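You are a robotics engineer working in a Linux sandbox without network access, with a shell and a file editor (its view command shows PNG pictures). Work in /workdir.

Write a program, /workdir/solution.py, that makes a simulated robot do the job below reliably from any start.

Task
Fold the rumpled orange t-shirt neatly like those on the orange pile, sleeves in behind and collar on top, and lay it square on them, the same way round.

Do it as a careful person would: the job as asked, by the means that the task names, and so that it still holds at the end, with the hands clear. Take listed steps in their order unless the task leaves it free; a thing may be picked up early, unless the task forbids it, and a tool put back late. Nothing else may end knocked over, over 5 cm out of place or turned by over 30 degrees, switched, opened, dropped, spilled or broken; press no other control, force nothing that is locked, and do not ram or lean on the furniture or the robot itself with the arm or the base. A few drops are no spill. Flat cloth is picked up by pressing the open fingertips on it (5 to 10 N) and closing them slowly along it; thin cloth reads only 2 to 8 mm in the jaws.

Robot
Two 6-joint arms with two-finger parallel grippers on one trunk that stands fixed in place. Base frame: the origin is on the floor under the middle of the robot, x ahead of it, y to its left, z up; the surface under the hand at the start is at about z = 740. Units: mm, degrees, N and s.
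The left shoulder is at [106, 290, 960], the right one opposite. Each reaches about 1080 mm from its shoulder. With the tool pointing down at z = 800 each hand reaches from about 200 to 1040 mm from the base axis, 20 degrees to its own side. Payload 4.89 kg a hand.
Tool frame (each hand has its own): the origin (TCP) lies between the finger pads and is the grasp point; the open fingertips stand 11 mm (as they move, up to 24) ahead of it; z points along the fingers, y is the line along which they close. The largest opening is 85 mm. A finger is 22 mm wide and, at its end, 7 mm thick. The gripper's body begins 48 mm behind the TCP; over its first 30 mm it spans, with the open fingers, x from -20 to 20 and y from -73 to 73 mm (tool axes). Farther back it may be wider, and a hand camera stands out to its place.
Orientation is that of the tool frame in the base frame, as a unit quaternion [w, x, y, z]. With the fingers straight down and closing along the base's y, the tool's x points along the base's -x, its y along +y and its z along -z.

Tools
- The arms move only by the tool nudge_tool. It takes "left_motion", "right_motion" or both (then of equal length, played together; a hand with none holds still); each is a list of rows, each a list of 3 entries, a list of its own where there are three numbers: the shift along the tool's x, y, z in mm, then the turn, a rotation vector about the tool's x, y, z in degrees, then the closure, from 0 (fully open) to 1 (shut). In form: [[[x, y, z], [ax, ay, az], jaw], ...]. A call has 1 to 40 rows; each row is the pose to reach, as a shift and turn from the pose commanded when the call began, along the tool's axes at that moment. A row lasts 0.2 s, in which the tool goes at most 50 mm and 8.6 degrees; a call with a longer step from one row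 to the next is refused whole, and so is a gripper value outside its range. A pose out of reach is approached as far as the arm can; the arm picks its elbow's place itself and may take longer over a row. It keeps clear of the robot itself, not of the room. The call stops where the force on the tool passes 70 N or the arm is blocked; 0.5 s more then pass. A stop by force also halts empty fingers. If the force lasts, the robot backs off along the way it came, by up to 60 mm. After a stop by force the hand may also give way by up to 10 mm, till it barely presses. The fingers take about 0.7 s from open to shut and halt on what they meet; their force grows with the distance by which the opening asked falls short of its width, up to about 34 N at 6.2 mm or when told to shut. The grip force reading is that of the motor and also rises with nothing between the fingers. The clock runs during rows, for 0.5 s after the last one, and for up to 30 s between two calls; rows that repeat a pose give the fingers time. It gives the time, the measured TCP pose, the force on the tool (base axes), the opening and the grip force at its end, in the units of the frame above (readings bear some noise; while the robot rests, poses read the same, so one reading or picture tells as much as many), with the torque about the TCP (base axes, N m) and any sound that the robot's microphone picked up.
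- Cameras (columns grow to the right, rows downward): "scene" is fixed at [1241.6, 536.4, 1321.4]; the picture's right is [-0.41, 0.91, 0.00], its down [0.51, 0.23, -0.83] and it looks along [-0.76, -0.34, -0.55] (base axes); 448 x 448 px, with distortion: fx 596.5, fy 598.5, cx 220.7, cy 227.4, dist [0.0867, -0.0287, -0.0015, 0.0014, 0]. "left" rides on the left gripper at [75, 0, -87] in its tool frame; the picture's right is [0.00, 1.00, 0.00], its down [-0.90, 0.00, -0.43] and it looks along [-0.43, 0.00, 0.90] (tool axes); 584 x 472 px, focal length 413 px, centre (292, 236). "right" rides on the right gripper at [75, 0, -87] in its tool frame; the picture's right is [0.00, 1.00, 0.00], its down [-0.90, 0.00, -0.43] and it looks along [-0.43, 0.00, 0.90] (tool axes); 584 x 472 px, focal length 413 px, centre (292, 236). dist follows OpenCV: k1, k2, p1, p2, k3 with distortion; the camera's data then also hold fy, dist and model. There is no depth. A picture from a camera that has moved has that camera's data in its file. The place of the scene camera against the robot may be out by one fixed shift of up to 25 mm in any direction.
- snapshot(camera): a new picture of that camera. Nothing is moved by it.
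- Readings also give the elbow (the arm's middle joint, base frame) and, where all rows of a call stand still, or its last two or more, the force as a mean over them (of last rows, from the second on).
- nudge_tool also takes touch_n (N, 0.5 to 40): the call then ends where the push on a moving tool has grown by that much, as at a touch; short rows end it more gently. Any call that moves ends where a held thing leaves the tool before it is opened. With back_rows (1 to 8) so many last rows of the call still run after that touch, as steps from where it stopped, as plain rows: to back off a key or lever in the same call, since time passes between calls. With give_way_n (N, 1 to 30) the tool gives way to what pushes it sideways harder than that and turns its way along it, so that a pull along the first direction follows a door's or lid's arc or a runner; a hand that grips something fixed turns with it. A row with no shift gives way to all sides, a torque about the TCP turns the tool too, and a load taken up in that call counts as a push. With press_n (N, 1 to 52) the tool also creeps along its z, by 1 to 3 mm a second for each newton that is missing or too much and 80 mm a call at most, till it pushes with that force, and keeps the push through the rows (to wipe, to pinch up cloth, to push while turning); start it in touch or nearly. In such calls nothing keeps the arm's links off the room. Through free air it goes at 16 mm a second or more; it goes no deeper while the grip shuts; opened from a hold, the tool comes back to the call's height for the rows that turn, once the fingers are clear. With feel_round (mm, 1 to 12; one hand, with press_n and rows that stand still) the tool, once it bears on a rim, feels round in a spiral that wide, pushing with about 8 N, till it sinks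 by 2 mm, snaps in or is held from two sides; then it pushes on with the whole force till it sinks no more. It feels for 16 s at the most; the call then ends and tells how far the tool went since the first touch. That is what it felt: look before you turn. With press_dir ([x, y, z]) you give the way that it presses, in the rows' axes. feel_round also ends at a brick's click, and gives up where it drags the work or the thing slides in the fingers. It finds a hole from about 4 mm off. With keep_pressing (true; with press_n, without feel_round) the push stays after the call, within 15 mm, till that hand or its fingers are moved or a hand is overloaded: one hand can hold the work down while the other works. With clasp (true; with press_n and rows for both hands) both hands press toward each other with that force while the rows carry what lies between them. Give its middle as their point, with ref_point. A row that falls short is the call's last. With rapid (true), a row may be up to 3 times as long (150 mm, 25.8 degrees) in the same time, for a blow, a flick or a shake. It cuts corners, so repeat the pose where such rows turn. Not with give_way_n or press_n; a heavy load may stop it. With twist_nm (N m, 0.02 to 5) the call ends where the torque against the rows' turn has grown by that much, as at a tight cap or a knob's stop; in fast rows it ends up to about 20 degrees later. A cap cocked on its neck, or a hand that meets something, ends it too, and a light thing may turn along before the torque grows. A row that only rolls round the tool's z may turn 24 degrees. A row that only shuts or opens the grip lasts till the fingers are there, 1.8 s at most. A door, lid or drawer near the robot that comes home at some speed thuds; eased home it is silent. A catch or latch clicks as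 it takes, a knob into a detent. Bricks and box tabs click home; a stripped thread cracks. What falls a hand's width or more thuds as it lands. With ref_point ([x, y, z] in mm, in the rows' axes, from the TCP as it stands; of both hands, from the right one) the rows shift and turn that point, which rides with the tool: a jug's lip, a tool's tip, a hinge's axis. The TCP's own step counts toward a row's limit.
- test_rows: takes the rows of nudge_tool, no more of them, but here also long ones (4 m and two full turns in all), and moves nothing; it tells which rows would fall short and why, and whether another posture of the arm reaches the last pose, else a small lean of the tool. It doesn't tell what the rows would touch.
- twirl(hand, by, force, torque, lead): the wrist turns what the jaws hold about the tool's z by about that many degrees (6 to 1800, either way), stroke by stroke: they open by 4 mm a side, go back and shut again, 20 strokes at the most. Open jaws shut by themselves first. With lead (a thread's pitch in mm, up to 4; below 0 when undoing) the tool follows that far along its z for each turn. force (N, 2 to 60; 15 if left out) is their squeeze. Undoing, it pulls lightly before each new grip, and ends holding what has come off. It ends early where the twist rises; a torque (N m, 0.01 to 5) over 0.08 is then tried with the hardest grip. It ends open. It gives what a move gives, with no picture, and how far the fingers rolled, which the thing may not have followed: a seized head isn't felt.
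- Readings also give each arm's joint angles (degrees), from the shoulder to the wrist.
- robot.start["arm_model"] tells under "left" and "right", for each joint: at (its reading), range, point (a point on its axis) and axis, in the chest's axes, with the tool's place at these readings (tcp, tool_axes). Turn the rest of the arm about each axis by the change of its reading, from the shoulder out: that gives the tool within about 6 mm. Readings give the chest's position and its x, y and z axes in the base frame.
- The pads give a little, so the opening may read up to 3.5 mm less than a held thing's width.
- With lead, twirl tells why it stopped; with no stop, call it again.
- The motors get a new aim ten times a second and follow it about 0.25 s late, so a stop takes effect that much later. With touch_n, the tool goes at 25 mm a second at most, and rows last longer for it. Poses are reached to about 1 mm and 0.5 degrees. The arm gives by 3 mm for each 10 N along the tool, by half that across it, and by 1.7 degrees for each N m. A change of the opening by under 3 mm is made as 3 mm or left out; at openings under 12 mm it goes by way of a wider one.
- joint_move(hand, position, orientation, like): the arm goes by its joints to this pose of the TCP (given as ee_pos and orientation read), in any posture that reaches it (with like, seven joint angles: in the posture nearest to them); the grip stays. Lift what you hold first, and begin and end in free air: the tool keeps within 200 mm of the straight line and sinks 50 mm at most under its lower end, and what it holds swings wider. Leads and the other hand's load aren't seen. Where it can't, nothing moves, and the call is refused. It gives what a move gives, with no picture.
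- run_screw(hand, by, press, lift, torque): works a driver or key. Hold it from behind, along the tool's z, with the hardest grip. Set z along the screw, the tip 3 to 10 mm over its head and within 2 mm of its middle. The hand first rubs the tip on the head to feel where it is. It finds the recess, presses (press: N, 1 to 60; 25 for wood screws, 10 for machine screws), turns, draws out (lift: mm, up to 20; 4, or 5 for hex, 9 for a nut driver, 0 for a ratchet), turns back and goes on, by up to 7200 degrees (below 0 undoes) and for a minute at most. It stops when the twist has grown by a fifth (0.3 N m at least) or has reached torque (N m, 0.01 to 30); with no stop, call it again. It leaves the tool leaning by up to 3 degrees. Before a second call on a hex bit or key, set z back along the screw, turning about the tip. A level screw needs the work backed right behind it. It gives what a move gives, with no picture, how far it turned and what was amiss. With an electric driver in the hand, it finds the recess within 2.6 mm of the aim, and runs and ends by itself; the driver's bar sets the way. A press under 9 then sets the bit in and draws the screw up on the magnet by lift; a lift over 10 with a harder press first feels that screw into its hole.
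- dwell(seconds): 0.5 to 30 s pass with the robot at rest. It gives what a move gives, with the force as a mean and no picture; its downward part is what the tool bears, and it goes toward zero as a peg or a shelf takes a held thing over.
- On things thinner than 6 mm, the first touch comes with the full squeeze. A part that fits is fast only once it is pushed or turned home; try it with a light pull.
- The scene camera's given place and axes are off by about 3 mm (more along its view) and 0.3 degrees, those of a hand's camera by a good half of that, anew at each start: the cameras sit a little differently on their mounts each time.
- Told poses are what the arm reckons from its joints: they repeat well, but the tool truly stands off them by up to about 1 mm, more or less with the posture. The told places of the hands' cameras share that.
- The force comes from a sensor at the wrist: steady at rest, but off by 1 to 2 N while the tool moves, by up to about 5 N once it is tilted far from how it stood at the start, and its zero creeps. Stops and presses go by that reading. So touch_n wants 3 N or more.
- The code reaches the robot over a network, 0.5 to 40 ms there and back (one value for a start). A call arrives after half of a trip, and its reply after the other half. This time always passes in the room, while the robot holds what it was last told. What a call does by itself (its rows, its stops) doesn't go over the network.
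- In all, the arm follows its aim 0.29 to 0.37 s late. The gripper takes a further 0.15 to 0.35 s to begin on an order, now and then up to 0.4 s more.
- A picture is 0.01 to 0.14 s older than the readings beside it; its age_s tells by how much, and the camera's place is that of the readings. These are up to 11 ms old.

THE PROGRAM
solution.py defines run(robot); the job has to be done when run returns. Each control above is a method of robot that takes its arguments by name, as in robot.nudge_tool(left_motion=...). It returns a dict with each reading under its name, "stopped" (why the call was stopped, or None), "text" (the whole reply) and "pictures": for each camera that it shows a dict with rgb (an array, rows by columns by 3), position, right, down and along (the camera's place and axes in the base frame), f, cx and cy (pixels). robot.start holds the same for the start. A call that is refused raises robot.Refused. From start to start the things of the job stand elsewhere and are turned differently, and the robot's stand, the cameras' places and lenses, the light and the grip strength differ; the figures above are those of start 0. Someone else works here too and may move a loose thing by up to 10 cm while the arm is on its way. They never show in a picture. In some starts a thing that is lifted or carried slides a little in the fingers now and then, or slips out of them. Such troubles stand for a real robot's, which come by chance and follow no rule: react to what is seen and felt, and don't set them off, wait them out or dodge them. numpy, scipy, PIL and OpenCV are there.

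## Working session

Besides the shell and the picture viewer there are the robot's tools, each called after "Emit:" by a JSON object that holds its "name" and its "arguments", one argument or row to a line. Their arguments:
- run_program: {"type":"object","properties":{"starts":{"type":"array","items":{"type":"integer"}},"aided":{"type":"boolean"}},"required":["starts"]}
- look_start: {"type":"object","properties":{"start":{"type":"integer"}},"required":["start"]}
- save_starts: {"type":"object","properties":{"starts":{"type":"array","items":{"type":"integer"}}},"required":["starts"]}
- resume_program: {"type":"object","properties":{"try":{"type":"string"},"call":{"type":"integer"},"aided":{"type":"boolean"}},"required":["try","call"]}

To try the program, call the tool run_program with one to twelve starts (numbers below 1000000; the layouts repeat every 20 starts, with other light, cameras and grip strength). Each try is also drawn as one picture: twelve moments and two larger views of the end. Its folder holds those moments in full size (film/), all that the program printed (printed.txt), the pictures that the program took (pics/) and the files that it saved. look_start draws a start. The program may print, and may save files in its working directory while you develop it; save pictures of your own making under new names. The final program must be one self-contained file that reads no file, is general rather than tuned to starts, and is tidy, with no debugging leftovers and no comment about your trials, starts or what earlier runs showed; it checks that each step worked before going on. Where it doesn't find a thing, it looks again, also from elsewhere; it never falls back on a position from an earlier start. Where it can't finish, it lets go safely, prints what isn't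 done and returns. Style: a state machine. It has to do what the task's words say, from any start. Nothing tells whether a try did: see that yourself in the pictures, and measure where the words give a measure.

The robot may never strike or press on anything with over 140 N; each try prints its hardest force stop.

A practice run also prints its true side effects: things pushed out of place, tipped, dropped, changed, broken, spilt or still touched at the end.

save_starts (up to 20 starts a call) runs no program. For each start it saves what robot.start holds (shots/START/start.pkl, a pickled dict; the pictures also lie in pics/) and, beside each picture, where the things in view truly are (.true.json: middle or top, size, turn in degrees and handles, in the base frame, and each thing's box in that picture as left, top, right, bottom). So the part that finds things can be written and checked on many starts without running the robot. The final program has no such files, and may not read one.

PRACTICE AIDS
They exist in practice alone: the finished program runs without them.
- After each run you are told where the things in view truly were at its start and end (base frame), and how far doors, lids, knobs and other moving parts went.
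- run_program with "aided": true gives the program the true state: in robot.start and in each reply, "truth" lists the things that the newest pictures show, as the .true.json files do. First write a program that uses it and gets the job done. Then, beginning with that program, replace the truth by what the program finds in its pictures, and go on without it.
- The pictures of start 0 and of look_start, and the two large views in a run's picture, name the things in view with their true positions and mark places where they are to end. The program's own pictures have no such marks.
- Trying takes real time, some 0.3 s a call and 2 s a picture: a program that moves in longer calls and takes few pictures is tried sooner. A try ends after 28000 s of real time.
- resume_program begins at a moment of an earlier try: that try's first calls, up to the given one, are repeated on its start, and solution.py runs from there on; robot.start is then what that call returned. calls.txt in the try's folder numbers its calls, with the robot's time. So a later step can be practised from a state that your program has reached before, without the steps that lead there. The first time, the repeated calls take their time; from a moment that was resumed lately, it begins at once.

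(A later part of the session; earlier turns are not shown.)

```bash
cd /workdir; cat src/c_vision*
```

```text
# ---------------------------------------------------------------------------------------------- vision

def outline(*lines, step=10):
    """Points along polylines that have the cloth on their right, with the outward normal at each."""
    points, normals = [], []
    for line in lines:
        for a, b in zip(np.array(line[:-1], float), np.array(line[1:], float)):
            n = max(1, round(np.linalg.norm(b - a) / step))
            points += [a + (b - a) * (i + 0.5) / n for i in range(n)]
            normals += [toward(bearing(b - a) + 90)] * n
    return np.array(points), np.array(normals)


def both_sides(line):
    return line, [(u, -v) for u, v in reversed(line)]


# The shirt's own coordinates: u runs from the hem to the collar, v to the left of the middle line, face up.
HALF_WIDTH = 237
FOLD_U = 328
PRINT_U = 505
SHOULDER = [(622, 190), (660, 96), (680, 74), (664, 36), (660, 0)]
SPREAD = outline([(10, HALF_WIDTH), (400, HALF_WIDTH), (392, 295), (525, 345), (612, 200), (650, 110)])
FLAT = outline(*both_sides([(0, 0), (0, HALF_WIDTH), (380, HALF_WIDTH)]), *both_sides(SHOULDER))
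HALVED = outline(*both_sides([(FOLD_U - 10, 0), (FOLD_U - 10, 200)]), *both_sides(SHOULDER), step=7)
# A folded shirt, about its middle.
PILE_HALF = np.array([186.0, 143.0])
PILE_SIDE = [(-183, 0), (-181, 122), (-170, 135), (133, 141), (145, 126), (152, 88), (169, 72), (156, 35), (155, 0)]
PILE = outline(*both_sides(PILE_SIDE))
CORNERS = np.array([(-1, -1), (-1, 1), (1, 1), (1, -1)])

FINGER = np.array([(0, 0.8), (0.17, 0.59), (0.27, 0.59), (0.29, 0.76), (0.21, 1), (0, 1)])


def project(picture, xy, z):
    d = np.concatenate([xy, np.full(xy.shape[:-1] + (1,), z)], -1).astype("f4") - np.float32(picture["position"])
    depth = np.maximum(d @ np.float32(picture["along"]), 1)
    return [np.float32(picture[centre] + picture["f"] * (d @ np.float32(picture[axis])) / depth)
            for centre, axis in (("cx", "right"), ("cy", "down"))]


def unhidden(picture, pile=None):
    """Mask of the pixels that show neither the fingers nor the pile."""
    rows, columns = picture["rgb"].shape[:2]
    mask = np.zeros((rows, columns), "u1")
    mask[2:-2, 2:-2] = 1
    for shape in (FINGER, [1, 0] + FINGER * [-1, 1]):
        cv2.fillPoly(mask, [np.int32(shape * [columns, rows])], 0)
    if pile is not None:
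        corners = pile(CORNERS * (PILE_HALF + [12, 14]) + [4, -3])
        box = np.vstack([np.column_stack(project(picture, corners, z)) for z in (TABLE_Z, PILE_Z)])
        cv2.fillConvexPoly(mask, cv2.convexHull(np.int32(box.clip(-20000, 20000))), 0)
    return mask


class Chart:
    """The table from straight above at height z, pieced together from the most upright view of each spot."""

    CELL = 2.0
    ORIGIN = np.array([240.0, -1400.0])
    GRID = ORIGIN + CELL * np.stack(np.indices((520, 1300)), -1)
    ORANGE = 0.42

    def __init__(self, pictures, z=TABLE_Z + 6, pile=None):
        shape = self.GRID.shape[:2]
        slant = np.full(shape, np.inf)
        bare = np.zeros(shape, bool)
        self.wood = np.zeros(shape, bool)
        self.redness = np.zeros(shape, "f4")
        for picture in pictures:
            u, v = project(picture, self.GRID, z)
            eye = np.asarray(picture["position"])
            lean = np.linalg.norm(self.GRID - eye[:2], axis=-1) / (eye[2] - z)
            shown = (cv2.remap(unhidden(picture, pile), u, v, cv2.INTER_NEAREST) > 0) & (lean < 1.3)
            smooth = cv2.GaussianBlur(picture["rgb"].astype("f4"), (0, 0), 0.8)
            red, green, blue = np.moveaxis(np.log(cv2.remap(smooth, u, v, cv2.INTER_LINEAR) + 4), -1, 0)
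            plain = shown & (red - green < self.ORANGE)
            woodiness = red - blue + 0.15 * green
            wood_level = np.percentile(woodiness[plain], 75) if plain.any() else 0
            bare |= plain & (green > np.log(55))
            better = shown & (lean < slant)
            slant[better] = lean[better]
            self.redness[better] = (red - green)[better]
            self.wood[better] = woodiness[better] > wood_level - 0.19
        self.seen = np.isfinite(slant)
        self.cloth = self.patches(self.redness > self.ORANGE)
        self.footprint = self.patches(self.cloth & ~bare)
        self.field = cv2.GaussianBlur(np.float32(np.where(self.cloth, 1, -1) * self.seen), (0, 0), 1)

    @classmethod
    def patches(cls, mask, least_area=2500):
        labels, _ = ndimage.label(ndimage.binary_fill_holes(ndimage.binary_opening(mask)))
        return (labels > 0) & (np.bincount(labels.ravel())[labels] * cls.CELL ** 2 > least_area)

    def sample(self, layer, points):
        cells = (np.asarray(points) - self.ORIGIN) / self.CELL
        return ndimage.map_coordinates(np.float32(layer), np.moveaxis(cells, -1, 0), order=1)

    def shirt(self, layer):
        """The largest patch of a layer, as points; empty if there is none."""
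        labels, count = ndimage.label(layer)
        return self.GRID[labels == (np.bincount(labels.ravel())[1:].argmax() + 1 if count else -1)]

    def table_edges(self, inside):
        """Near, left and right edges of the wooden top round a point on it, or as far as it was seen."""
        def run(strip, seen, start, step):
            wood = (strip & seen).sum(1) > 0.6 * np.maximum(seen.sum(1), 20)
            while 0 <= start + step < len(wood) and wood[start + step]:
                start += step
            return start

        top = self.wood | self.cloth
        row, column = np.int32((inside - self.ORIGIN) / self.CELL)
        band = slice(max(0, column - 150), column + 150)
        near = run(top[:, band], self.seen[:, band], row, -1)
        band = slice(near + 20, near + 220)
        left, right = (run(top[band].T, self.seen[band].T, column, step) for step in (1, -1))
        return self.ORIGIN[[0, 1, 1]] + self.CELL * np.array([near, left, right])

    def to_edge(self, points, directions, reach):
        """How far along each direction the cloth's edge lies; NaN where none is seen within reach."""
        steps = np.arange(-reach, reach + 1.0)
        field = self.sample(self.field, points[:, None] + steps[:, None] * directions[:, None])
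        edge = (field[:, 4:-5] > 0) & (field[:, 5:-4] <= 0) & (field[:, 9:] < -0.5)
        offsets = steps[4:-5] + 0.5
        return np.where(edge.any(1), offsets[np.where(edge, np.abs(offsets), np.inf).argmin(1)], np.nan)

    def search(self, shape, mirrors=(1,), keep=4):
        """The few poses at which an outline runs best between cloth and table."""
        cell = 8.0
        field = cv2.resize(self.field, None, fx=self.CELL / cell, fy=self.CELL / cell, interpolation=cv2.INTER_AREA)
        origin = self.ORIGIN + (cell - self.CELL) / 2
        points, normals = shape
        middle = (points.min(0) + points.max(0)) / 2
        size = int(np.linalg.norm(points - middle, axis=1).max() / cell) + 6
        found = []
        for mirror in mirrors:
            for heading in range(-180, 180, 5):
                turn = Frame.at((0, 0), heading, mirror)
                kernel = np.zeros((2 * size + 1, 2 * size + 1), "f4")
                for out in (-26, -12, 12, 26):
                    cells = np.rint(turn(points - middle + out * normals) / cell).astype(int) + size
                    np.add.at(kernel, tuple(cells.T), -np.sign(out))
                score = cv2.filter2D(field, -1, kernel, borderType=cv2.BORDER_CONSTANT)
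                best = np.array(np.unravel_index(score.argmax(), score.shape))
                found.append((score.max(), turn.shifted(origin + cell * best - turn(middle))))
        chosen = []
        for _, frame in sorted(found, key=lambda f: -f[0]):
            if all(frame.mirror != c.mirror or abs(wrap(frame.heading - c.heading)) > 25 for c in chosen):
                chosen.append(frame)
        return chosen[:keep]

    def refine(self, shape, frame, stiffness):
        """Bends a pose onto the cloth's edges. Returns it with the share of the outline that then fits."""
        points, normals = shape
        middle = points.mean(0)
        for reach in (50, 40, 30, 22, 16, 16, 16):
            out = unit(normals @ frame.axes)
            offset = self.to_edge(frame(points), out, reach + 5)
            weight = np.nan_to_num(1 / np.sqrt(1 + (4 * offset / reach) ** 2))
            (u, v), (nu, nv) = (points - middle).T, normals.T
            rows = np.column_stack([nu, nv, u * nv - v * nu, u * nu, v * nv, u * nv + v * nu]) * weight[:, None]
            metric = frame.axes @ frame.axes.T
            strain = np.array([metric[0, 0] - 1, metric[1, 1] - 1, metric[0, 1]]) / 2
            damping = np.diag([0.1, 0.1, 10, stiffness, stiffness, stiffness])
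            wanted = np.r_[np.nan_to_num(offset) * weight, 0, 0, 0, -stiffness * strain]
            du, dv, turn, su, sv, shear = np.linalg.lstsq(np.vstack([rows, damping]), wanted, rcond=None)[0]
            axes = np.array([[1 + su, shear + turn], [shear - turn, 1 + sv]]) @ frame.axes
            frame = Frame(frame(middle + [du, dv]) - middle @ axes, axes)
        offset = self.to_edge(frame(points), unit(normals @ frame.axes), 20)
        return frame, float(np.nan_to_num(1 / (1 + (offset / 9) ** 4)).mean())

    def fit(self, shape, stiffness, mirrors=(1,)):
        fits = [self.refine(shape, frame, stiffness) for frame in self.search(shape, mirrors)]
        return max(fits, key=lambda fit: fit[1])

    def lettering(self, frame, expected, within):
        """The chest print near an expected spot: how much of it shows (mm²), and its middle in the frame's coordinates."""
        half = np.array([30, 100])
        spots = expected + np.stack(np.mgrid[[slice(-r, r + 1, self.CELL) for r in half + within]], -1)
        inside = self.sample(ndimage.binary_erosion(self.cloth, iterations=4), frame(spots)) > 0.9
        redness = self.sample(self.redness, frame(spots))
        ink = inside & (redness < (np.median(redness[inside]) if inside.any() else 0) - 0.14)
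        density = cv2.blur(np.float32(ink), (81, 21), borderType=cv2.BORDER_CONSTANT)
        peak = spots[np.unravel_index(density.argmax(), density.shape)]
        letters = spots[ink & (np.abs(spots - peak) < half).all(-1)]
        if not len(letters):
            return 0, expected
        return len(letters) * self.CELL ** 2, np.array([letters[:, 0].mean(), np.percentile(letters[:, 1], [2, 98]).mean()])

    def tips(self, nearest):
        """Spots just inside what sticks out of the shirt's footprint beyond x = `nearest`, with their inward directions.

        Narrow tips on the robot's side come first: they are the likeliest to be a free corner within reach.
        """
        body = self.shirt(self.footprint & (self.GRID[..., 0] > nearest))
        if not len(body):
            return []
        found = []
        for tip in cv2.convexHull(np.float32(body))[:, 0]:
            inward = unit(body.mean(0) - tip)
            depth, distance = (body - tip) @ inward, np.linalg.norm(body - tip, axis=1)
            end = (distance < 32) & (depth < depth[distance < 32].min() + 20)
            if self.sample(self.seen, tip + 16 * toward(np.arange(0, 360, 30))).min() > 0.5:
                found.append(((distance < 50).sum() - 120 * inward[0], body[end].mean(0), inward))
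        chosen = []
        for _, spot, inward in sorted(found, key=lambda f: f[0]):
            if all(np.linalg.norm(spot - other) > 60 for other, _ in chosen):
                chosen.append((spot, inward))
        return chosen

    def diagonal(self):
        """A rough pose of the shirt, taken to be spread from a corner with edges as long as the hem's; None if it has none."""
        body = self.shirt(self.cloth)
        for contour in cv2.findContours(np.uint8(self.cloth), cv2.RETR_EXTERNAL, cv2.CHAIN_APPROX_NONE)[0]:
            corners = self.ORIGIN + self.CELL * cv2.approxPolyDP(contour, 30 / self.CELL, True)[:, 0, ::-1]
            edges = np.array([np.roll(corners, step, 0) - corners for step in (1, -1)])
            lengths = np.linalg.norm(edges, axis=-1)
            shorter = lengths.min(0) * (dot(*edges) > -0.25 * lengths.prod(0))
            if shorter.max() > 330:
                hem = corners[shorter.argmax()]
                along = bearing(body[np.linalg.norm(body - hem, axis=1).argmax()] - hem)
                mirror = np.sign(wrap(bearing(body.mean(0) - hem) - along))
                pose = Frame.at((0, 0), along + 42 * mirror, mirror)
                return pose.shifted(hem - pose((0, HALF_WIDTH)))
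        return None

    def far_end(self, start):
        """The spot just inside the shirt's end that lies farthest from `start`; None if that end isn't in view."""
        body = self.shirt(self.cloth)
        if not len(body):
            return None
        tip = body[np.linalg.norm(body - start, axis=1).argmax()]
        if self.sample(self.seen, [tip + 12 * unit(tip - start)])[0] < 0.5:
            return None
        return body[np.linalg.norm(body - tip, axis=1) < 32].mean(0)

    def corner(self, near, outward):
        """The spot just inside the corner of the cloth that points `outward` near a place; None if no cloth is there."""
        body = self.GRID[self.cloth]
        body = body[np.linalg.norm(body - near, axis=1) < 110]
        if not len(body):
            return None
        tip = body[(body @ outward).argmax()]
        return body[np.linalg.norm(body - tip, axis=1) < 32].mean(0)

    def inside(self, start, middle, margin):
        """The first spot from `start` toward `middle` that lies a margin inside the cloth; None if there is none near."""
        way = start + np.arange(0, 90, 2.0)[:, None] * unit(middle - start)
        deep = self.sample(ndimage.distance_transform_edt(self.cloth, self.CELL), way) > margin
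        return way[deep.argmax()] if deep.any() else None
```

```bash
cd /workdir; head -c 29000 src/d_job*
```

```text
# ---------------------------------------------------------------------------------------------- finding room

class Laying:
    """One way of letting the shirt down, in a frame of its own.

    The hands pass the (offset from `ends` along `across`, height) pairs of `path`, and draw off by `away`.
    The shirt then covers `shape`, of which `corners` must be on the table, and is next pinched at `then`.
    `upright` weighs how much it matters that the hands can point straight down there.
    """

    def __init__(self, headings, ends, across, path, corners, shape, then, upright=1, away=0):
        self.headings, self.across, self.path, self.away = headings, np.array(across), path, away
        self.ends = {hand: np.array(end, float) for hand, end in ends.items()}
        self.corners = np.array(corners, float)
        rim = outline([*shape, shape[0]], step=70)[0]
        self.shape = np.vstack([rim, (rim[::3] + rim.mean(0)) / 2])
        self.reach = {hand: [(*then[hand], 0, upright)] if hand in then else [] for hand in {*ends, *then}}
        for hand, end in self.ends.items():
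            self.reach[hand] += [(*(end + offset * self.across), height, 1) for offset, height in path]

    def waypoints(self, frame, hand):
        return [to(frame(self.ends[hand] + offset * self.across), TABLE_Z + height) for offset, height in self.path]

    def bar_poses(self, frame):
        left, right = self.ends["left"], self.ends["right"]
        return [(frame((left + right) / 2 + offset * self.across), bearing(frame(left) - frame(right)), TABLE_Z + height)
                for offset, height in self.path]


# Where the hands pinch the shirt, in its own coordinates.
SEAM_HOLD = {"left": (15, 222), "right": (568, 229)}
WAIST_HOLD = {"left": (FOLD_U, 218), "right": (FOLD_U, -218)}
SIDE_HOLD = {"left": (FOLD_U + 5, 136), "right": (604, 135)}
# Where the fingers come down on the folded shirt and where they stroke to, about the pile's middle.
PATS = [((-128, -70), (-140, -86)), ((-30, -75), (-30, -78)), ((-132, 85), (-132, 88)), ((-10, 85), (-10, 88)),
        ((92, 88), (100, 100))]

STRIP = [(-40, -140), (-40, 140), (540, 140), (540, -140)]
UPPER_PART = [(400, 260), (525, 345), (690, 90), (690, -90), (525, -345), (400, -260)]
DROPPING = {hand: Laying([90 * SIDE[hand]], {hand: (0, 0)}, (1, 0), [(60, 720), (420, 40)], STRIP, STRIP, {"left": (0, 0)})
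            for hand in HANDS}
TRAILING = Laying([90], {"left": (0, 0)}, (1, 0), [(20, 790), (200, 660), (710, 136), (770, 120)],
                  STRIP, STRIP, {"right": (40, -50)})
SPREADING = {overhang: Laying(range(-15, 16, 5), {"left": (0, 360), "right": (0, -360)}, (1, 0),
                              [(460, 506), (460, 426), (280, 196), (100, 46), (0, 12)],
                              corners=[(0, 360), (470, 90), (400, -230), (120 if overhang else 10, -370)],
                              shape=[(0, 360), (470, 90), (400, -230), (250, -370), (0, -370)],
                              then={"left": (-15, 340), "right": (410, -5)}) for overhang in (True, False)}
FLATTENING = {side: Laying(range(-90, -64, 5), {"left": (15, 0), "right": (568, 0)}, (0, side),
                           [(-253, 640), (-273, 540), (127, 100), (227, 12)],
                           corners=[(0, -237), (0, 237), (620, 237), (620, -200)],
                           shape=[(0, -237), (0, 237), *UPPER_PART], then=WAIST_HOLD) for side in (1, -1)}
HALVING = Laying((-65, -70, -75, -80), WAIST_HOLD, (1, 0), [(440, 430), (450, 355), (380, 305), (160, 80), (90, 30), (0, 14)],
                 corners=[(FOLD_U, -150), (FOLD_U, 237), (690, 237), (690, -200)],
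                 shape=[(FOLD_U, -237), (FOLD_U, 237), *UPPER_PART],
                 then={"left": SIDE_HOLD["left"], "right": np.add(SIDE_HOLD["right"], (0, 20))}, upright=10, away=-20)
STACKING = Laying([0], {"left": (-166, 0), "right": (110, 0)}, (0, 1),
                  [(offset, PILE_Z - TABLE_Z + height) for offset, height in
                   [(70, 530), (65, 480), (-143, 284), (-85, 252), (53, 117), (112, 15)]],
                  corners=CORNERS * (PILE_HALF - 20), shape=CORNERS * PILE_HALF, then={}, away=20)


class Bench:
    """The table top and the pile on it. Weighs places by what hangs over, lies too near the pile or is hard to reach."""

    DEPTH = 850
    NEAREST_X = 335
    OUT_OF_REACH = 2500
    SLIDING = 600

    def __init__(self, edges, pile):
        self.near, self.left, self.right = edges
        self.pile = pile

    @classmethod
    def strain(cls, hand, xy, height=0):
        z = np.broadcast_to(TABLE_Z + height, xy.shape[:-1])
        _, tilt, spare = posture(hand, np.concatenate([xy, z[..., None]], -1))
        return (3 * np.maximum(0, 40 - spare) ** 2 + 10 * np.maximum(0, cls.NEAREST_X - xy[..., 0]) ** 2
                + (height < 30) * (12 * tilt + 0.3 * tilt ** 2))

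    def within_reach(self, hand, spot):
        return spot[0] > self.near + 4 and self.strain(hand, spot) < self.OUT_OF_REACH

    def cost(self, laying, origins, heading, pile=None):
        def placed(points):
            return origins[:, None] + Frame.at((0, 0), heading)(points)

        x, y = np.moveaxis(placed(laying.corners), -1, 0)
        room = np.min([x - self.near, self.near + self.DEPTH - x, self.left - y, y - self.right], 0).min(1)
        cost = np.maximum(0, 20 - room) ** 2 + 0.3 * np.maximum(0, 80 - room)
        if pile is not None:
            gap = (np.abs(pile.local(placed(laying.shape))) - PILE_HALF).max(-1).min(1)
            cost += np.maximum(0, 50 - gap) ** 2 + 0.5 * np.maximum(0, 110 - gap)
        for hand, points in laying.reach.items():
            points = np.array(points)
            cost += self.strain(hand, placed(points[:, :2]), points[:, 2]) @ points[:, 3]
            cost += 0.05 * np.linalg.norm(placed(points[:1, :2])[:, 0] - FOOT[:2] * [1, SIDE[hand]], axis=1)
        return cost

    @staticmethod
    def crowding(laying, frame):
        """What it costs to keep the arms apart along a laying."""
        if len(laying.ends) < 2:
            return 0
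        cost = 0
        for offset, height in [*laying.path, np.add(laying.path[-1], (laying.away, Arms.DRAW_UP))]:
            gaps, overstretch = try_leans({hand: np.r_[frame(end + offset * laying.across), TABLE_Z + height, np.zeros(4)]
                                           for hand, end in laying.ends.items()})
            leaning = (0.01 if height > 160 else 0.5) * (LEAN_OPTIONS ** 2).sum(1)
            cost += (3 * np.maximum(0, 26 - gaps) ** 2 + 100 * overstretch + leaning).min()
        return cost

    def cheapest(self, laying, frames, costs):
        """The best of some frames for a laying, crowding included, and its cost."""
        best, tried = (None, np.inf), []
        for index in np.argsort(costs):
            if costs[index] > best[1] or len(tried) > 25:
                break
            frame = frames(index)
            if all(frame.heading != other.heading or np.linalg.norm(frame.origin - other.origin) > 30 for other in tried):
                tried.append(frame)
                best = min(best, (frame, costs[index] + self.crowding(laying, frame)), key=lambda option: option[1])
        return best

    def place(self, laying, pile=None):
        """The best frame for a laying beside the pile, and its cost."""
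        origins = np.mgrid[250:900:12, self.right:self.left + 400:12].reshape(2, -1).T
        costs = np.concatenate([self.cost(laying, origins, heading, pile or self.pile) for heading in laying.headings])
        return self.cheapest(laying, lambda i: Frame.at(origins[i % len(origins)], laying.headings[i // len(origins)]), costs)

    def pile_within_reach(self):
        """Where the pile is to stand for both hands to reach over it; the pile itself if it need not be slid."""
        slides = [(length, turn) for length in range(60, 500, 20) for turn in range(-20, 21, 10)]
        piles = [self.pile] + [self.pile.shifted(length * toward(self.pile.heading + 90 + turn)) for length, turn in slides]
        costs = self.cost(STACKING, np.array([pile.origin for pile in piles]), self.pile.heading)
        costs[1:] += [self.SLIDING + length + 3 * abs(turn) for length, turn in slides]
        return self.cheapest(STACKING, piles.__getitem__, costs)[0]

    def pile_out_of_the_way(self, home):
        """Where the pile is to stand to leave room for spreading the shirt; the pile itself if it need not be slid."""
        def cost(pile):
            slide = np.linalg.norm(pile.origin - self.pile.origin)
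            stacking = self.cost(STACKING, pile.origin[None], pile.heading)[0]
            if pile in (self.pile, home):  # from there it can be slid into reach later
                stacking = min(stacking, self.SLIDING)
            return self.place(SPREADING[True], pile)[1] + stacking + slide + self.SLIDING * (slide > 0)

        aside = [self.pile.shifted(-length * self.pile.axes[1]) for length in (150, 230, 310, 390)]
        return min([self.pile, home or self.pile, *aside], key=cost)


# ---------------------------------------------------------------------------------------------- the job

class Job:
    """The state machine. Each state does one step and returns the next state, or None when the job is done."""

    MOST_STEPS, MOST_SETBACKS = 110, 6
    PILE_SEEN = 0.72
    SHEAR = 22    # how far the fingers go before the pile follows them
    SOME_PRINT, WHOLE_PRINT = 100, 800

    def __init__(self, robot):
        self.arms = Arms(robot)
        self.middle = (self.arms.xy("left")[1] + self.arms.xy("right")[1]) / 2
        self.bench = None
        self.home = None      # where the pile stood before it was slid
        self.focus = None     # where the shirt was last laid
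        self.corner = None    # where a corner of it is known to lie
        self.shirt = None     # its pose, as last seen
        self.guessed = False  # whether that pose was a guess
        self.spots = None     # where each hand is to pinch it
        self.side = 1         # 1 if that pose has its left side at positive v, -1 if its right side
        self.smooth_enough = 0.87    # the share of its outline that must fit before a flat shirt is folded
        self.stacked = False  # whether it has been laid on the pile
        self.pictures = []

    def run(self):
        state, setbacks = self.survey, 0
        try:
            for _ in range(self.MOST_STEPS):
                try:
                    state = state()
                except Trouble as trouble:
                    print(f"{state.__name__}: {trouble}")
                    state, setbacks = self.recover, setbacks + 1
                    if setbacks > self.MOST_SETBACKS:
                        raise Impossible(trouble)
                if state is None:
                    print("The shirt lies folded on the pile.")
                    return
            raise Impossible("it did not come out neat in the tries allowed")
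        except Impossible as reason:
            print(f"The shirt is not folded on the pile: {reason}.")
            self.give_up()

    # ------------------------------------------------------------------------------------------ looking

    def survey(self):
        """Photographs the whole table, and finds its edges, the shirt, and the pile unless the shirt has come to hide it."""
        self.pictures = []
        for middle, shift in ((self.middle, 0), (self.middle - 200, 120), (self.middle + 200, 120)):
            for x, apart in ((400, 200), (660, 200), (660, 580), (400, 580)):
                self.pictures += self.arms.photograph({hand: (x + shift, middle + SIDE[hand] * apart) for hand in HANDS})
            pile, quality = Chart(self.pictures, PILE_Z - 4).fit(PILE, 1e5)
            if quality > self.PILE_SEEN:
                self.bench = Bench(Chart(self.pictures).table_edges(pile.origin), pile)
            if self.bench and Chart(self.pictures, pile=self.bench.pile).cloth.any():
                return self.judge
        if self.bench is None or self.focus is None:
            raise Impossible(f"the {'shirt' if self.bench else 'pile'} was not found")
        return self.fetch

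    def look(self):
        """Photographs the shirt where it was laid, and the pile."""
        x, y = self.focus
        self.pictures = []
        for shift in (-190, 20):
            self.pictures += self.arms.photograph({hand: (x + shift, y + SIDE[hand] * 190) for hand in HANDS})
        return self.judge if self.find_pile(self.bench.pile) else self.survey

    def find_pile(self, expected, z=PILE_Z - 4, least=PILE_SEEN):
        """Measures the pile's pose near where it is expected. Tells whether it was there."""
        pictures = self.arms.photograph({"right": expected((-140, 0))})
        pile, quality = Chart(pictures, z).refine(PILE, Frame.at(expected.origin, expected.heading), 1e5)
        if quality > least:
            self.bench.pile = pile
        return quality > least

    def judge(self):
        """Tells from the newest pictures how the shirt lies, and so what is to be done with it."""
        chart = Chart(self.pictures, pile=self.bench.pile)
        for shape, mirrors, least in ((HALVED, (1,), 0.8), (FLAT, (1,), 0.7), (SPREAD, (1, -1), 0.66)):
            pose, quality = chart.fit(shape, 400, mirrors)
            if quality > least:
                break
        else:  # go by a corner of the hem, unless that has just been done in vain
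            pose = None if self.guessed else chart.diagonal()
        self.guessed = quality <= least
        if pose is None:
            return self.make_room

        ink, mark = chart.lettering(pose, np.array([PRINT_U, 0]), 70)
        face_up, even = ink > self.SOME_PRINT, ink > self.WHOLE_PRINT and abs(mark[1]) < 28
        if shape is HALVED:
            return self.stack if even and self.aim_at(SIDE_HOLD, pose, chart) else self.make_room
        seams = [pose]
        if shape is FLAT:
            edges = {hand: (FOLD_U, SIDE[hand] * (HALF_WIDTH + 20)) for hand in HANDS}
            if even and quality > self.smooth_enough and self.aim_at(edges, pose, chart, margin=20):
                return self.halve
            # A shirt that lies face down is best lifted by the seam last held, an uneven one by the other.
            self.smooth_enough -= 0.015
            other_first = self.corner is not None and (pose.local(self.corner)[1] > 0) == face_up
            seams.insert(0 if other_first else 1, pose.mirrored())
        for seam in seams:
            hem = chart.corner(seam((0, HALF_WIDTH)), unit(seam((-4, 3)) - seam.origin))
            if hem is not None and self.aim_at({**SEAM_HOLD, "left": seam.local(hem)}, seam, chart):
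                self.side = int(seam.mirror) * (1 if face_up else -1)
                return self.flatten
        self.corner = pose((0, HALF_WIDTH))
        return self.make_room

    def aim_at(self, hold, pose, chart, margin=7):
        """Notes where a hold lies, a margin or more inside the cloth. Tells whether both hands can get at it."""
        spots = {hand: chart.inside(pose(hold[hand]), pose((FOLD_U, 0)), margin) for hand in HANDS}
        self.shirt, self.spots = pose, spots
        if any(spot is None or not self.bench.within_reach(hand, spot) for hand, spot in spots.items()):
            return False
        gaps, overstretch = try_leans({hand: np.r_[spots[hand], TABLE_Z, 0, 0, 0, 0] for hand in HANDS})
        return np.any((gaps > 10) & (overstretch == 0)) and abs(wrap(pose.heading + 70)) < 75

    def tips(self, hand):
        """The shirt's corners that a hand can pinch against the table, each as (spot, inward direction)."""
        return [tip for tip in Chart(self.pictures, TABLE_Z + 3, self.bench.pile).tips(self.bench.near + 6)
                if self.bench.within_reach(hand, tip[0])]

    def inspect(self):
        """Checks that the shirt lies square on the pile, print and collar up, with nothing sticking out."""
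        pile = self.bench.pile
        self.pictures = []
        for spot in ((-170, 120), (-170, -120), (60, -120), (60, 120)):
            self.pictures += self.arms.photograph({"right": pile(spot)})
        chart = Chart(self.pictures, PILE_Z + 10)
        cloth = pile.local(chart.shirt(chart.footprint))
        overhang = (np.abs(cloth) - PILE_HALF).max(initial=0)
        ink, mark = Chart(self.pictures, PILE_Z + 28).lettering(pile, np.zeros(2), 60)
        if overhang < 18 and ink > self.WHOLE_PRINT and np.abs(mark).max() < 30:
            return self.put_pile_back
        print("inspect: the shirt does not lie square on the pile")
        return self.fetch

    # ------------------------------------------------------------------------------------------ folding

    def take(self, ridge, opening, end, **wanted):
        """Pinches the shirt at the spots aimed at with both hands, which are then to turn to the bar pose `end`."""
        spots = self.spots
        centre = self.shirt(self.shirt.local(list(spots.values())).mean(0) * [1, 0])
        turn = wrap(end[1] - bearing(spots["left"] - spots["right"]))
        self.arms.pinch({hand: (spot, unit(centre - spot)) for hand, spot in spots.items()},
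                        self.shirt.heading + ridge, opening, turn, **wanted)

    def unfold(self):
        """Hangs the shirt from a corner, trails it on the table, takes its tail and spreads it along that diagonal."""
        arms = self.arms
        tips = self.tips("left")
        if not tips:
            return self.fetch
        if self.corner is not None:
            tips.sort(key=lambda tip: np.linalg.norm(tip[0] - self.corner))
        self.corner, self.guessed = None, False
        laying = SPREADING[self.focus is None]
        trail, spread = self.bench.place(TRAILING)[0], self.bench.place(laying)[0]
        arms.pinch({"left": tips[0]}, bearing(tips[0][1]), 30, full={"left": 2.8})
        hang, *down = TRAILING.waypoints(trail, "left")
        arms.go({"left": [to(z=TABLE_Z + 136), to(trail((80, 0)), TABLE_Z + 486), hang]}, 450, 1200, settle=2)
        arms.go({"left": down}, 400, 1200)

        for view in ((100, 60), (200, 140), (-20, -40)):
            tail = Chart(arms.photograph({"right": trail(view)}), pile=self.bench.pile).far_end(arms.xy("left"))
            if tail is not None:
                break
        else:
            raise Trouble("the shirt's tail was not seen")
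        arms.pinch({"right": (tail, trail.axes[0])}, trail.heading + 90, 40)

        hang, *down = laying.bar_poses(spread)
        bar = Bar(arms)
        bar.lift(hang, upright=0.35, speed=400)
        bar.pull_taut(hang, 800)
        bar.move(down, speed=350)
        self.corner = arms.xy("right")
        arms.release()
        self.focus = spread((230, 0))
        return self.look

    def flatten(self):
        """Lifts the shirt by one side seam and lays it flat, face up."""
        laying = FLATTENING[self.side]
        flat = self.bench.place(laying)[0]
        hang, *down = laying.bar_poses(flat)
        self.take(0, 32, hang)
        bar = Bar(self.arms, stretch=8)
        bar.lift(hang, speed=400, settle=1)
        bar.move(down, speed=350)
        self.corner = self.arms.xy("right")
        self.arms.release()
        self.focus = flat((FOLD_U, 0))
        return self.look

    def halve(self):
        """Lifts the shirt across its middle and lays it down with the hem behind the shoulders."""
        half = self.bench.place(HALVING, self.bench.pile_within_reach())[0]
        hang, *down = HALVING.bar_poses(half)
        self.take(90, 42, hang, full={"left": 2.8, "right": 2.8})
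        bar = Bar(self.arms, stretch=8)
        bar.lift(hang, speed=400, settle=2)
        bar.move(down, speed=300)
        self.arms.release(away=HALVING.away * half.axes[0])
        self.corner, self.focus = None, half((PRINT_U, 0))
        return self.look

    def stack(self):
        """Lifts the halved shirt along its left third and lets it down on the pile to and fro, sleeves underneath."""
        goal = self.bench.pile_within_reach()
        if goal is not self.bench.pile:
            self.drag_pile(goal)
            return self.look
        hang, *down = STACKING.bar_poses(goal)
        self.take(0, 60, hang, full={"left": 3.5, "right": 5.2})  # a wide pinch takes the hem underneath as well
        bar = Bar(self.arms, stretch=5)
        bar.lift(hang, upright=0.4, speed=350, push=700, settle=3)
        bar.move(down[:2], speed=220)
        bar.move(down[2:], speed=220)
        self.arms.release(away=STACKING.away * goal.axes[1])
        self.stacked = True
        return self.smooth

    def smooth(self):
        """Pats the folds down, and strokes the thickest corner outward."""
        arms, pile = self.arms, self.bench.pile
        above, pressed = PILE_Z + 70, PILE_Z + 15
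        arms.travel({"left": arms.aside("left", pile.origin), "right": to(pile(PATS[0][0]), above, yaw=pile.heading, opening=60)})
        for start, end in PATS:
            arms.go({"right": [to(z=above), to(pile(start))]})
            arms.go({"right": [to(z=pressed), to(pile(end))]}, speed=100, push=600, settle=1)
        return self.inspect

    # ------------------------------------------------------------------------------------------ moving the pile

    def make_room(self):
        """Slides the pile aside if it stands where the shirt has to be spread."""
        goal = self.bench.pile_out_of_the_way(self.home)
        if goal is self.bench.pile:
            return self.unfold
        if not self.find_pile(self.bench.pile):  # the shirt lies on it
            return self.fetch
        self.drag_pile(goal)
        return self.survey

    def drag_pile(self, goal):
        """Slides the bare pile by pressing the fingertips on its top."""
        arms, pile = self.arms, self.bench.pile
        self.home = self.home or pile
        yaw = posture("right", [*pile.origin, PILE_Z])[0]
        arms.travel({"left": arms.aside("left", goal.origin), "right": to(pile.origin, PILE_Z + 60, yaw=yaw, opening=WIDE_OPEN)})
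        arms.go({"right": [to(z=PILE_Z - fingers_short(WIDE_OPEN))]}, speed=200, push=1200)
        end = goal.origin + self.SHEAR * unit(goal.origin - pile.origin)
        arms.go({"right": [to(end)]}, speed=90, push=120, press_n=10)
        self.bench.pile = goal

    def push_pile(self, axis, distance):
        """Slides the pile along one of its axes by pushing low on its side, so that the shirt on it is not touched."""
        arms, pile = self.arms, self.bench.pile
        way = np.sign(distance) * pile.axes[axis]
        contact = pile.origin - (PILE_HALF[axis] + 11) * way
        end = contact + abs(distance) * way
        yaw = bearing(way) + 180 * (way @ toward(posture("right", [*contact, TABLE_Z])[0]) < 0)
        arms.travel({"left": arms.aside("left", np.maximum(contact, end)),
                     "right": to(contact - 45 * way, PILE_Z + 90, yaw=wrap(yaw), opening=70)})
        arms.go({"right": [to(z=TABLE_Z + 6 - fingers_short(70))]}, speed=200, push=1200)
        arms.go({"right": [to(contact), to(end)]}, speed=80, push=200)
        self.bench.pile = pile.shifted(end - contact)
        arms.go({"right": [to(end - 35 * way)]}, speed=150)

    def put_pile_back(self):
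        """Pushes the pile back to where it stood, if it was slid."""
        if self.home is None:
            return None
        for _ in range(2):
            for axis in (1, 0):
                distance = self.bench.pile.local(self.home.origin)[axis]
                if abs(distance) > 15:
                    self.push_pile(axis, distance)
            self.find_pile(self.bench.pile, PILE_Z + 15, 0.4)
            if np.linalg.norm(self.bench.pile.origin - self.home.origin) < 28:
                return None
        print("The pile may not be quite back in its place.")
        return None

    # ------------------------------------------------------------------------------------------ starting over

    def fetch(self):
        """Takes the shirt with the right hand from on or beyond the pile, to set it down where both hands reach it."""
        pile = self.bench.pile
        tips = self.tips("right")
        spot, z = (tips[0], TABLE_Z) if tips else ((pile((60, 60)), -pile.axes[1]), PILE_Z + 10)
        self.arms.pinch({"right": spot}, bearing(spot[1]), 40, z=z)
        self.stacked = False
        return self.recover

    def recover(self):
        """Sets down what is still held, and looks the table over again."""
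        self.set_down()
        return self.inspect if self.stacked else self.survey

    def set_down(self):
        arms = self.arms
        arms.holding = {hand for hand in arms.holding if arms.width(hand) >= arms.EMPTY}
        if len(arms.holding) == 2:
            arms.release(hands=["right"])
        for hand in set(arms.holding):
            idle, = set(HANDS) - {hand}
            place = self.bench.place(DROPPING[hand])[0]
            hang, down = DROPPING[hand].waypoints(place, hand)
            rise = to(z=max(arms.state[hand][2], TABLE_Z + 300))
            arms.go({hand: [rise, hang], idle: [rise, arms.aside(idle, place.origin)]}, 400, 1200, settle=2)
            arms.go({hand: [down]}, 350, 1200)
            arms.release()
            self.corner = place.origin

    def give_up(self):
        """Lets go of the shirt on the table, puts the pile back and lifts the hands clear."""
        arms = self.arms
        for step in (self.set_down, arms.release, self.put_pile_back,
                     lambda: arms.travel({hand: arms.aside(hand, (0, 0)) for hand in HANDS})):
            try:
                step()
            except Trouble as trouble:
                print(f"while clearing up: {trouble}")


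def run(robot):
    Job(robot).run()
```

```bash
cd /workdir/dev; cat t13.py; echo ------; cat hook.py; echo -----; cat r5.py; echo ----; cat ev.py; echo ----; cat build.sh; cat brief.sh; ls
```

```text
exec(open('/workdir/dev/vis.py').read())
exec(open('/workdir/src/b_arms.py').read()); exec(open('/workdir/src/d_job.py').read())
S={'033_start211':(4,5,6,7),'033_start212':(7,8,9,10,12,13,14,15),'033_start202':(9,10),'033_start208':(6,),'034_start213':(3,4,5,6,7,12,14,15),'034_start235':(9,10,11),'034_start229':(6,7),'034_start234':(10,)}
T=[]
for r,ks in S.items():
    for k in ks:
        pics,tr,pile=pickle.load(open(f'/workdir/runs/{r}/look{k}_judge.pkl','rb')); t=[t for t in tr if 'neck' in t][0]
        ch=Chart(pics,pile=Frame(*pile)); F,q=ch.diagonal(),0
        F=F or Frame.at((0,0),0)
        im,px=crop(None,np.array(t['centre'][:2])+(30,0),(300,460),.29,None,pics)
        cv2.polylines(im,[np.int32([px(p) for p in F(SPREAD[0])])],False,(255,255,255),1)
        for p in SEAM_HOLD.values(): cv2.circle(im,px(F(p)),3,(0,255,0),-1)
        for i,p in enumerate(t['own_corners']+[t['neck']]): cv2.putText(im,str(i),tuple(np.add(px(p),(-4,4)).tolist()),0,.4,(0,255,255),1)
        cv2.putText(im,f'{r[9:]}/{k} {q:.2f} h{F.heading:.0f}',(3,12),0,.42,(255,255,0)); T.append(cv2.resize(im,(266,174)))
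tile('t',T,6)
------


# ---- development hook
import time as _time, pickle as _pickle
_log = open("log.txt", "w"); _t0 = _time.time(); _count = dict(calls=0, holds=0, saved=0)
def _say(*a): print(*a, file=_log, flush=True)
def _truth(arms):
    return [t for t in arms.readings.get("truth", []) if "neck" in t]
class _Spy:
    def __init__(s, robot): s.robot = robot; s.start = robot.start; s.Refused = robot.Refused; s.last = dict(robot.start)
    def nudge_tool(s, **k):
        r = s.robot.nudge_tool(**k); _count["calls"] += 1; s.last.update(r)
        for key in r:
            if "out of reach" in key or "short" in key: _say("   !", key, r[key])
        if r["stopped"]: _say("   stopped", r["stopped"])
        return r
    def snapshot(s, **k):
        r = s.robot.snapshot(**k); _count["calls"] += 1; s.last.update(r); return r
def _line(arms, tag):
    r = arms.readings
    _say(f"#{_count['calls']} [{r['clock']:.0f}s {_time.time() - _t0:.0f}r] {tag}", *[f"{h[0]}:{arms.state[h][:6].round().astype(int).tolist()} w{r[h + '_width']}" for h in HANDS])
def _wrap_state(name):
    f = getattr(Job, name)
    def g(self):
        if name in ("unfold", "flatten", "halve", "stack", "fetch"):
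            _count["holds"] += 1
            if _count["holds"] > MOST_HOLDS or name in STOP_AT: _say("dev stop at", name); raise SystemExit
        try: nxt = f(self)
        except Trouble as e: _line(self.arms, f"{name} TROUBLE {e}"); raise
        _line(self.arms, f"{name} -> {nxt and nxt.__name__}")
        if name in ("judge", "inspect"):
            truth = self.arms.robot.last.get("truth", []); _count["saved"] += 1
            _pickle.dump((self.pictures, truth, (self.bench.pile.origin, self.bench.pile.axes)), open(f"look{_count['saved']}_{name}.pkl", "wb"))
            _say("   pile", self.bench.pile.origin.round(), round(self.bench.pile.heading, 1), [(t["centre"][:2], t["yaw"] + 90) for t in truth if "yaw" in t])
            if name == "judge" and nxt.__name__ != "make_room": _say("   frame", self.shirt.origin.round(), round(self.shirt.heading), np.linalg.norm(self.shirt.axes, axis=1).round(2), self.side)
            for t in truth:
                if "neck" in t:
                    F = self.bench.pile if name == "inspect" else self.shirt
                    _say("   truth", *[F.local(np.array(t[k])[..., :2]).round().astype(int).tolist() for k in ("centre", "own_corners", "neck", "corners")], t["lies_open"], t["top_z"])
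        return nxt
    g.__name__ = name; setattr(Job, name, g)
for _n in ("survey", "look", "judge", "inspect", "unfold", "flatten", "halve", "stack", "smooth", "make_room", "put_pile_back", "fetch", "recover"): _wrap_state(_n)
def _wrap_arm(cls, name):
    f = getattr(cls, name)
    def g(self, *a, **k):
        r = f(self, *a, **k); _line(getattr(self, "arms", self), f"  {name} {round(self.length) if cls is Bar else ''}"); return r
    setattr(cls, name, g)
for _c, _n in ((Arms, "pinch"), (Arms, "release"), (Bar, "lift"), (Bar, "pull_taut"), (Job, "drag_pile"), (Job, "push_pile")): _wrap_arm(_c, _n)
_refine, _fit, _lettering = Chart.refine, Chart.fit, Chart.lettering
def _fit_(self, shape, *a):
    f, q = _fit(self, shape, *a); _say("     fit", {id(PILE): "pile", id(FLAT): "flat", id(HALVED): "halved", id(SPREAD): "spread"}[id(shape)], round(q, 2)); return f, q
def _lettering_(self, *a):
    r = _lettering(self, *a); _say("     print", r[0], r[1].round()); return r
Chart.fit, Chart.lettering = _fit_, _lettering_
_find = Job.find_pile
def _find_(self, *a):
    r = _find(self, *a); _say("     find_pile", r, self.bench.pile.origin.round(), round(self.bench.pile.heading, 1)); return r
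Job.find_pile = _find_
MOST_HOLDS, STOP_AT = 6, ("fetch",)
def run(robot):
    job = Job(_Spy(robot))
    try: job.run()
    except SystemExit: job.put_pile_back() if not job.arms.holding else None
    print("sim", job.arms.readings["clock"], "real", round(_time.time() - _t0))
-----

# forced events by layout, to exercise the recovery
_LAY = {0:(722,-2,-8),1:(827,-229,-3),2:(732,-767,-13),3:(567,-387,11),4:(824,-276,7),5:(763,-268,9),6:(755,-335,-13),7:(700,-374,-16),8:(640,-387,22),9:(730,-335,20),10:(701,-354,-17),11:(842,-295,-13),12:(667,-287,19),13:(592,-372,-5),14:(660,-797,18),15:(934,-502,-8),16:(794,-483,-1),17:(545,-388,-3),18:(642,-439,-15),19:(711,-283,18)}
_P = {}
_room0 = Job.make_room
def make_room(self):
    if "k" not in _P:
        p = self.bench.pile; k = min(_LAY, key=lambda k: np.linalg.norm((np.array(_LAY[k]) - [*p.origin, p.heading]) * [1, 1, 5]))
        _P.update(EVENTS.get(k, {}), k=k); _say("layout", _P)
    return _room0(self)
Job.make_room = make_room
def _drop(arms, hands):
    held = set(arms.holding); arms.holding = set()
    for gaps in ([30] * 8, [0] * 6):
        rows = {h: np.tile(arms.state[h], (len(gaps), 1)) for h in hands}
        for s in rows.values(): s[:, 6] = gaps
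        try: arms.play(rows)
        except Trouble: pass
    arms.holding = held; _line(arms, f"FORCED DROP {hands}")
    raise Trouble("the shirt slipped from a hand")
_go0 = Arms.go
def _go(self, ways, *a, **k):
    _go0(self, ways, *a, **k)
    if self.holding and "drop" in _P:
        state, nth, hands = _P["drop"]
        if _P.get("now") == state:
            _P["n"] = _P.get("n", 0) + 1
            if _P["n"] == nth: del _P["drop"]; _drop(self, hands)
Arms.go = _go
_lift0 = Bar.lift
def _lift(self, *a, **k):
    _lift0(self, *a, **k)
    if "drop" in _P and _P["drop"][:2] == (_P.get("now"), "lift"): _drop(self.arms, _P.pop("drop")[2])
Bar.lift = _lift
def _mark(name):
    f = getattr(Job, name)
    def g(self):
        _P["now"] = name; nxt = f(self)
        if name == "inspect" and _P.pop("reject", 0): _say("FORCED REJECT"); return self.fetch
        return nxt
    g.__name__ = name; setattr(Job, name, g)
for _n in ("unfold", "flatten", "halve", "stack", "inspect", "recover"): _mark(_n)
_tips0 = Job.tips
def _tips(self, hand):
    t = _tips0(self, hand); _say("     tips", hand, [s.round().astype(int).tolist() for s, _ in t], self.corner)
    return t[_P.pop("skip", 0):]
Job.tips = _tips
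MOST_HOLDS, STOP_AT = 14, ()
----
EVENTS = {13: dict(drop=("unfold", "lift", ["right"])), 17: dict(skip=1), 18: dict(drop=("flatten", "lift", ["left", "right"])),
          14: dict(reject=1), 15: dict(drop=("stack", 2, ["right"])), 9: dict(drop=("halve", "lift", ["left"]))}
----
cd /workdir/src; cat a_head.py b_arms.py c_vision.py d_job.py > ../solution.py
for f in "$@"; do cat /workdir/dev/$f >> ../solution.py; done
python3 -m py_compile ../solution.py
for d in "$@"; do echo "=== $d"; grep -E "fit (flat 0.[6-9]|halved 0.[7-9]|spread 0.[5-9])|pinch|TROUBLE|judge ->|inspect ->|!|stopped|push_pile|drag_pile|dev stop" /workdir/runs/$d/log.txt | sed -E -e 's/^#([0-9]+) \[[0-9]+s [0-9]+r\] /#\1 /' -e 's/(judge|inspect) -> ([a-z_]+).*/>\2/' -e 's/ +pinch +l:\[([-0-9]+), ([-0-9]+), [0-9]+, ([-0-9]+),[^]]*\] (w[0-9.]+) r:\[([-0-9]+), ([-0-9]+), [0-9]+, ([-0-9]+),[^]]*\] (w[0-9.]+)/ L\4 R(\5,\6,y\7)\8/' -e 's/ +(push|drag)_pile.*/ \1/' -e 's/ +fit / /' -e 's/R\([^)]*\)w8[0-9.]+//' | tr '\n' ' '; echo; grep -A2 -E "inspect ->" /workdir/runs/$d/log.txt | grep truth; grep -B1 "inspect ->" /workdir/runs/$d/log.txt | grep print | tr '\n' ' '; tail -2 /workdir/runs/$d/log.txt | grep find_pile; echo; done
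all.sh
arm.py
brief.sh
build.sh
e1.py
e2.py
e3.py
e4.py
e5.py
e6.py
e7.py
e8.py
e9.py
ev.py
fin.py
hook.py
hooktest.py
ink.py
insp.py
kin.py
lib0.py
lib1.py
lib2.py
lib3.py
looks.py
mock.py
par.py
r.sh
r1.py
r2.py
r3.py
r4.py
r5.py
st.py
t1.py
t10.py
t11.py
t12.py
t13.py
t2.py
t3.py
t4.py
t5.py
t6.py
t7.py
t8.py
t9.py
tails.py
tools.py
vis.py
world.py
x.sh
x1.py
```

```bash
cd /workdir; sed -i 's/along + 42 \* mirror/along + 35 * mirror/; s/shorter.max() > 330/shorter.max() > 300/' src/c_vision.py; cd dev; bash build.sh hook.py r5.py ev.py; cat vis.py | head -30; python3 t13.py
```

```text
import sys,time,pickle,glob,os
exec(open('/workdir/src/a_head.py').read()+open('/workdir/src/c_vision.py').read())
import tools
def crop(ch,c,half=(200,200),scale=1.0,layer=None,pics=None,z=746):
    x0,y0=c[0]-half[0],c[1]-half[1]
    im=tools.mosaic(pics,z=z,x0=x0,x1=x0+2*half[0]-.01,y0=y0,y1=y0+2*half[1]-.01,res=1/scale)
    px=lambda p:(int(round((p[1]-y0)*scale)),int(round((p[0]-x0)*scale)))
    if layer is not None:
        for k in cv2.findContours(np.uint8(layer),cv2.RETR_LIST,cv2.CHAIN_APPROX_NONE)[0]:
            cv2.polylines(im,[np.int32([px(ch.GRID[r,c_]) for c_,r in k[:,0]])],True,(0,255,255),1)
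    return im,px
def tile(name,T,cols):
    while len(T)%cols: T.append(T[0]*0)
    tools.save(name,np.vstack([np.hstack(T[i:i+cols]) for i in range(0,len(T),cols)]))
```

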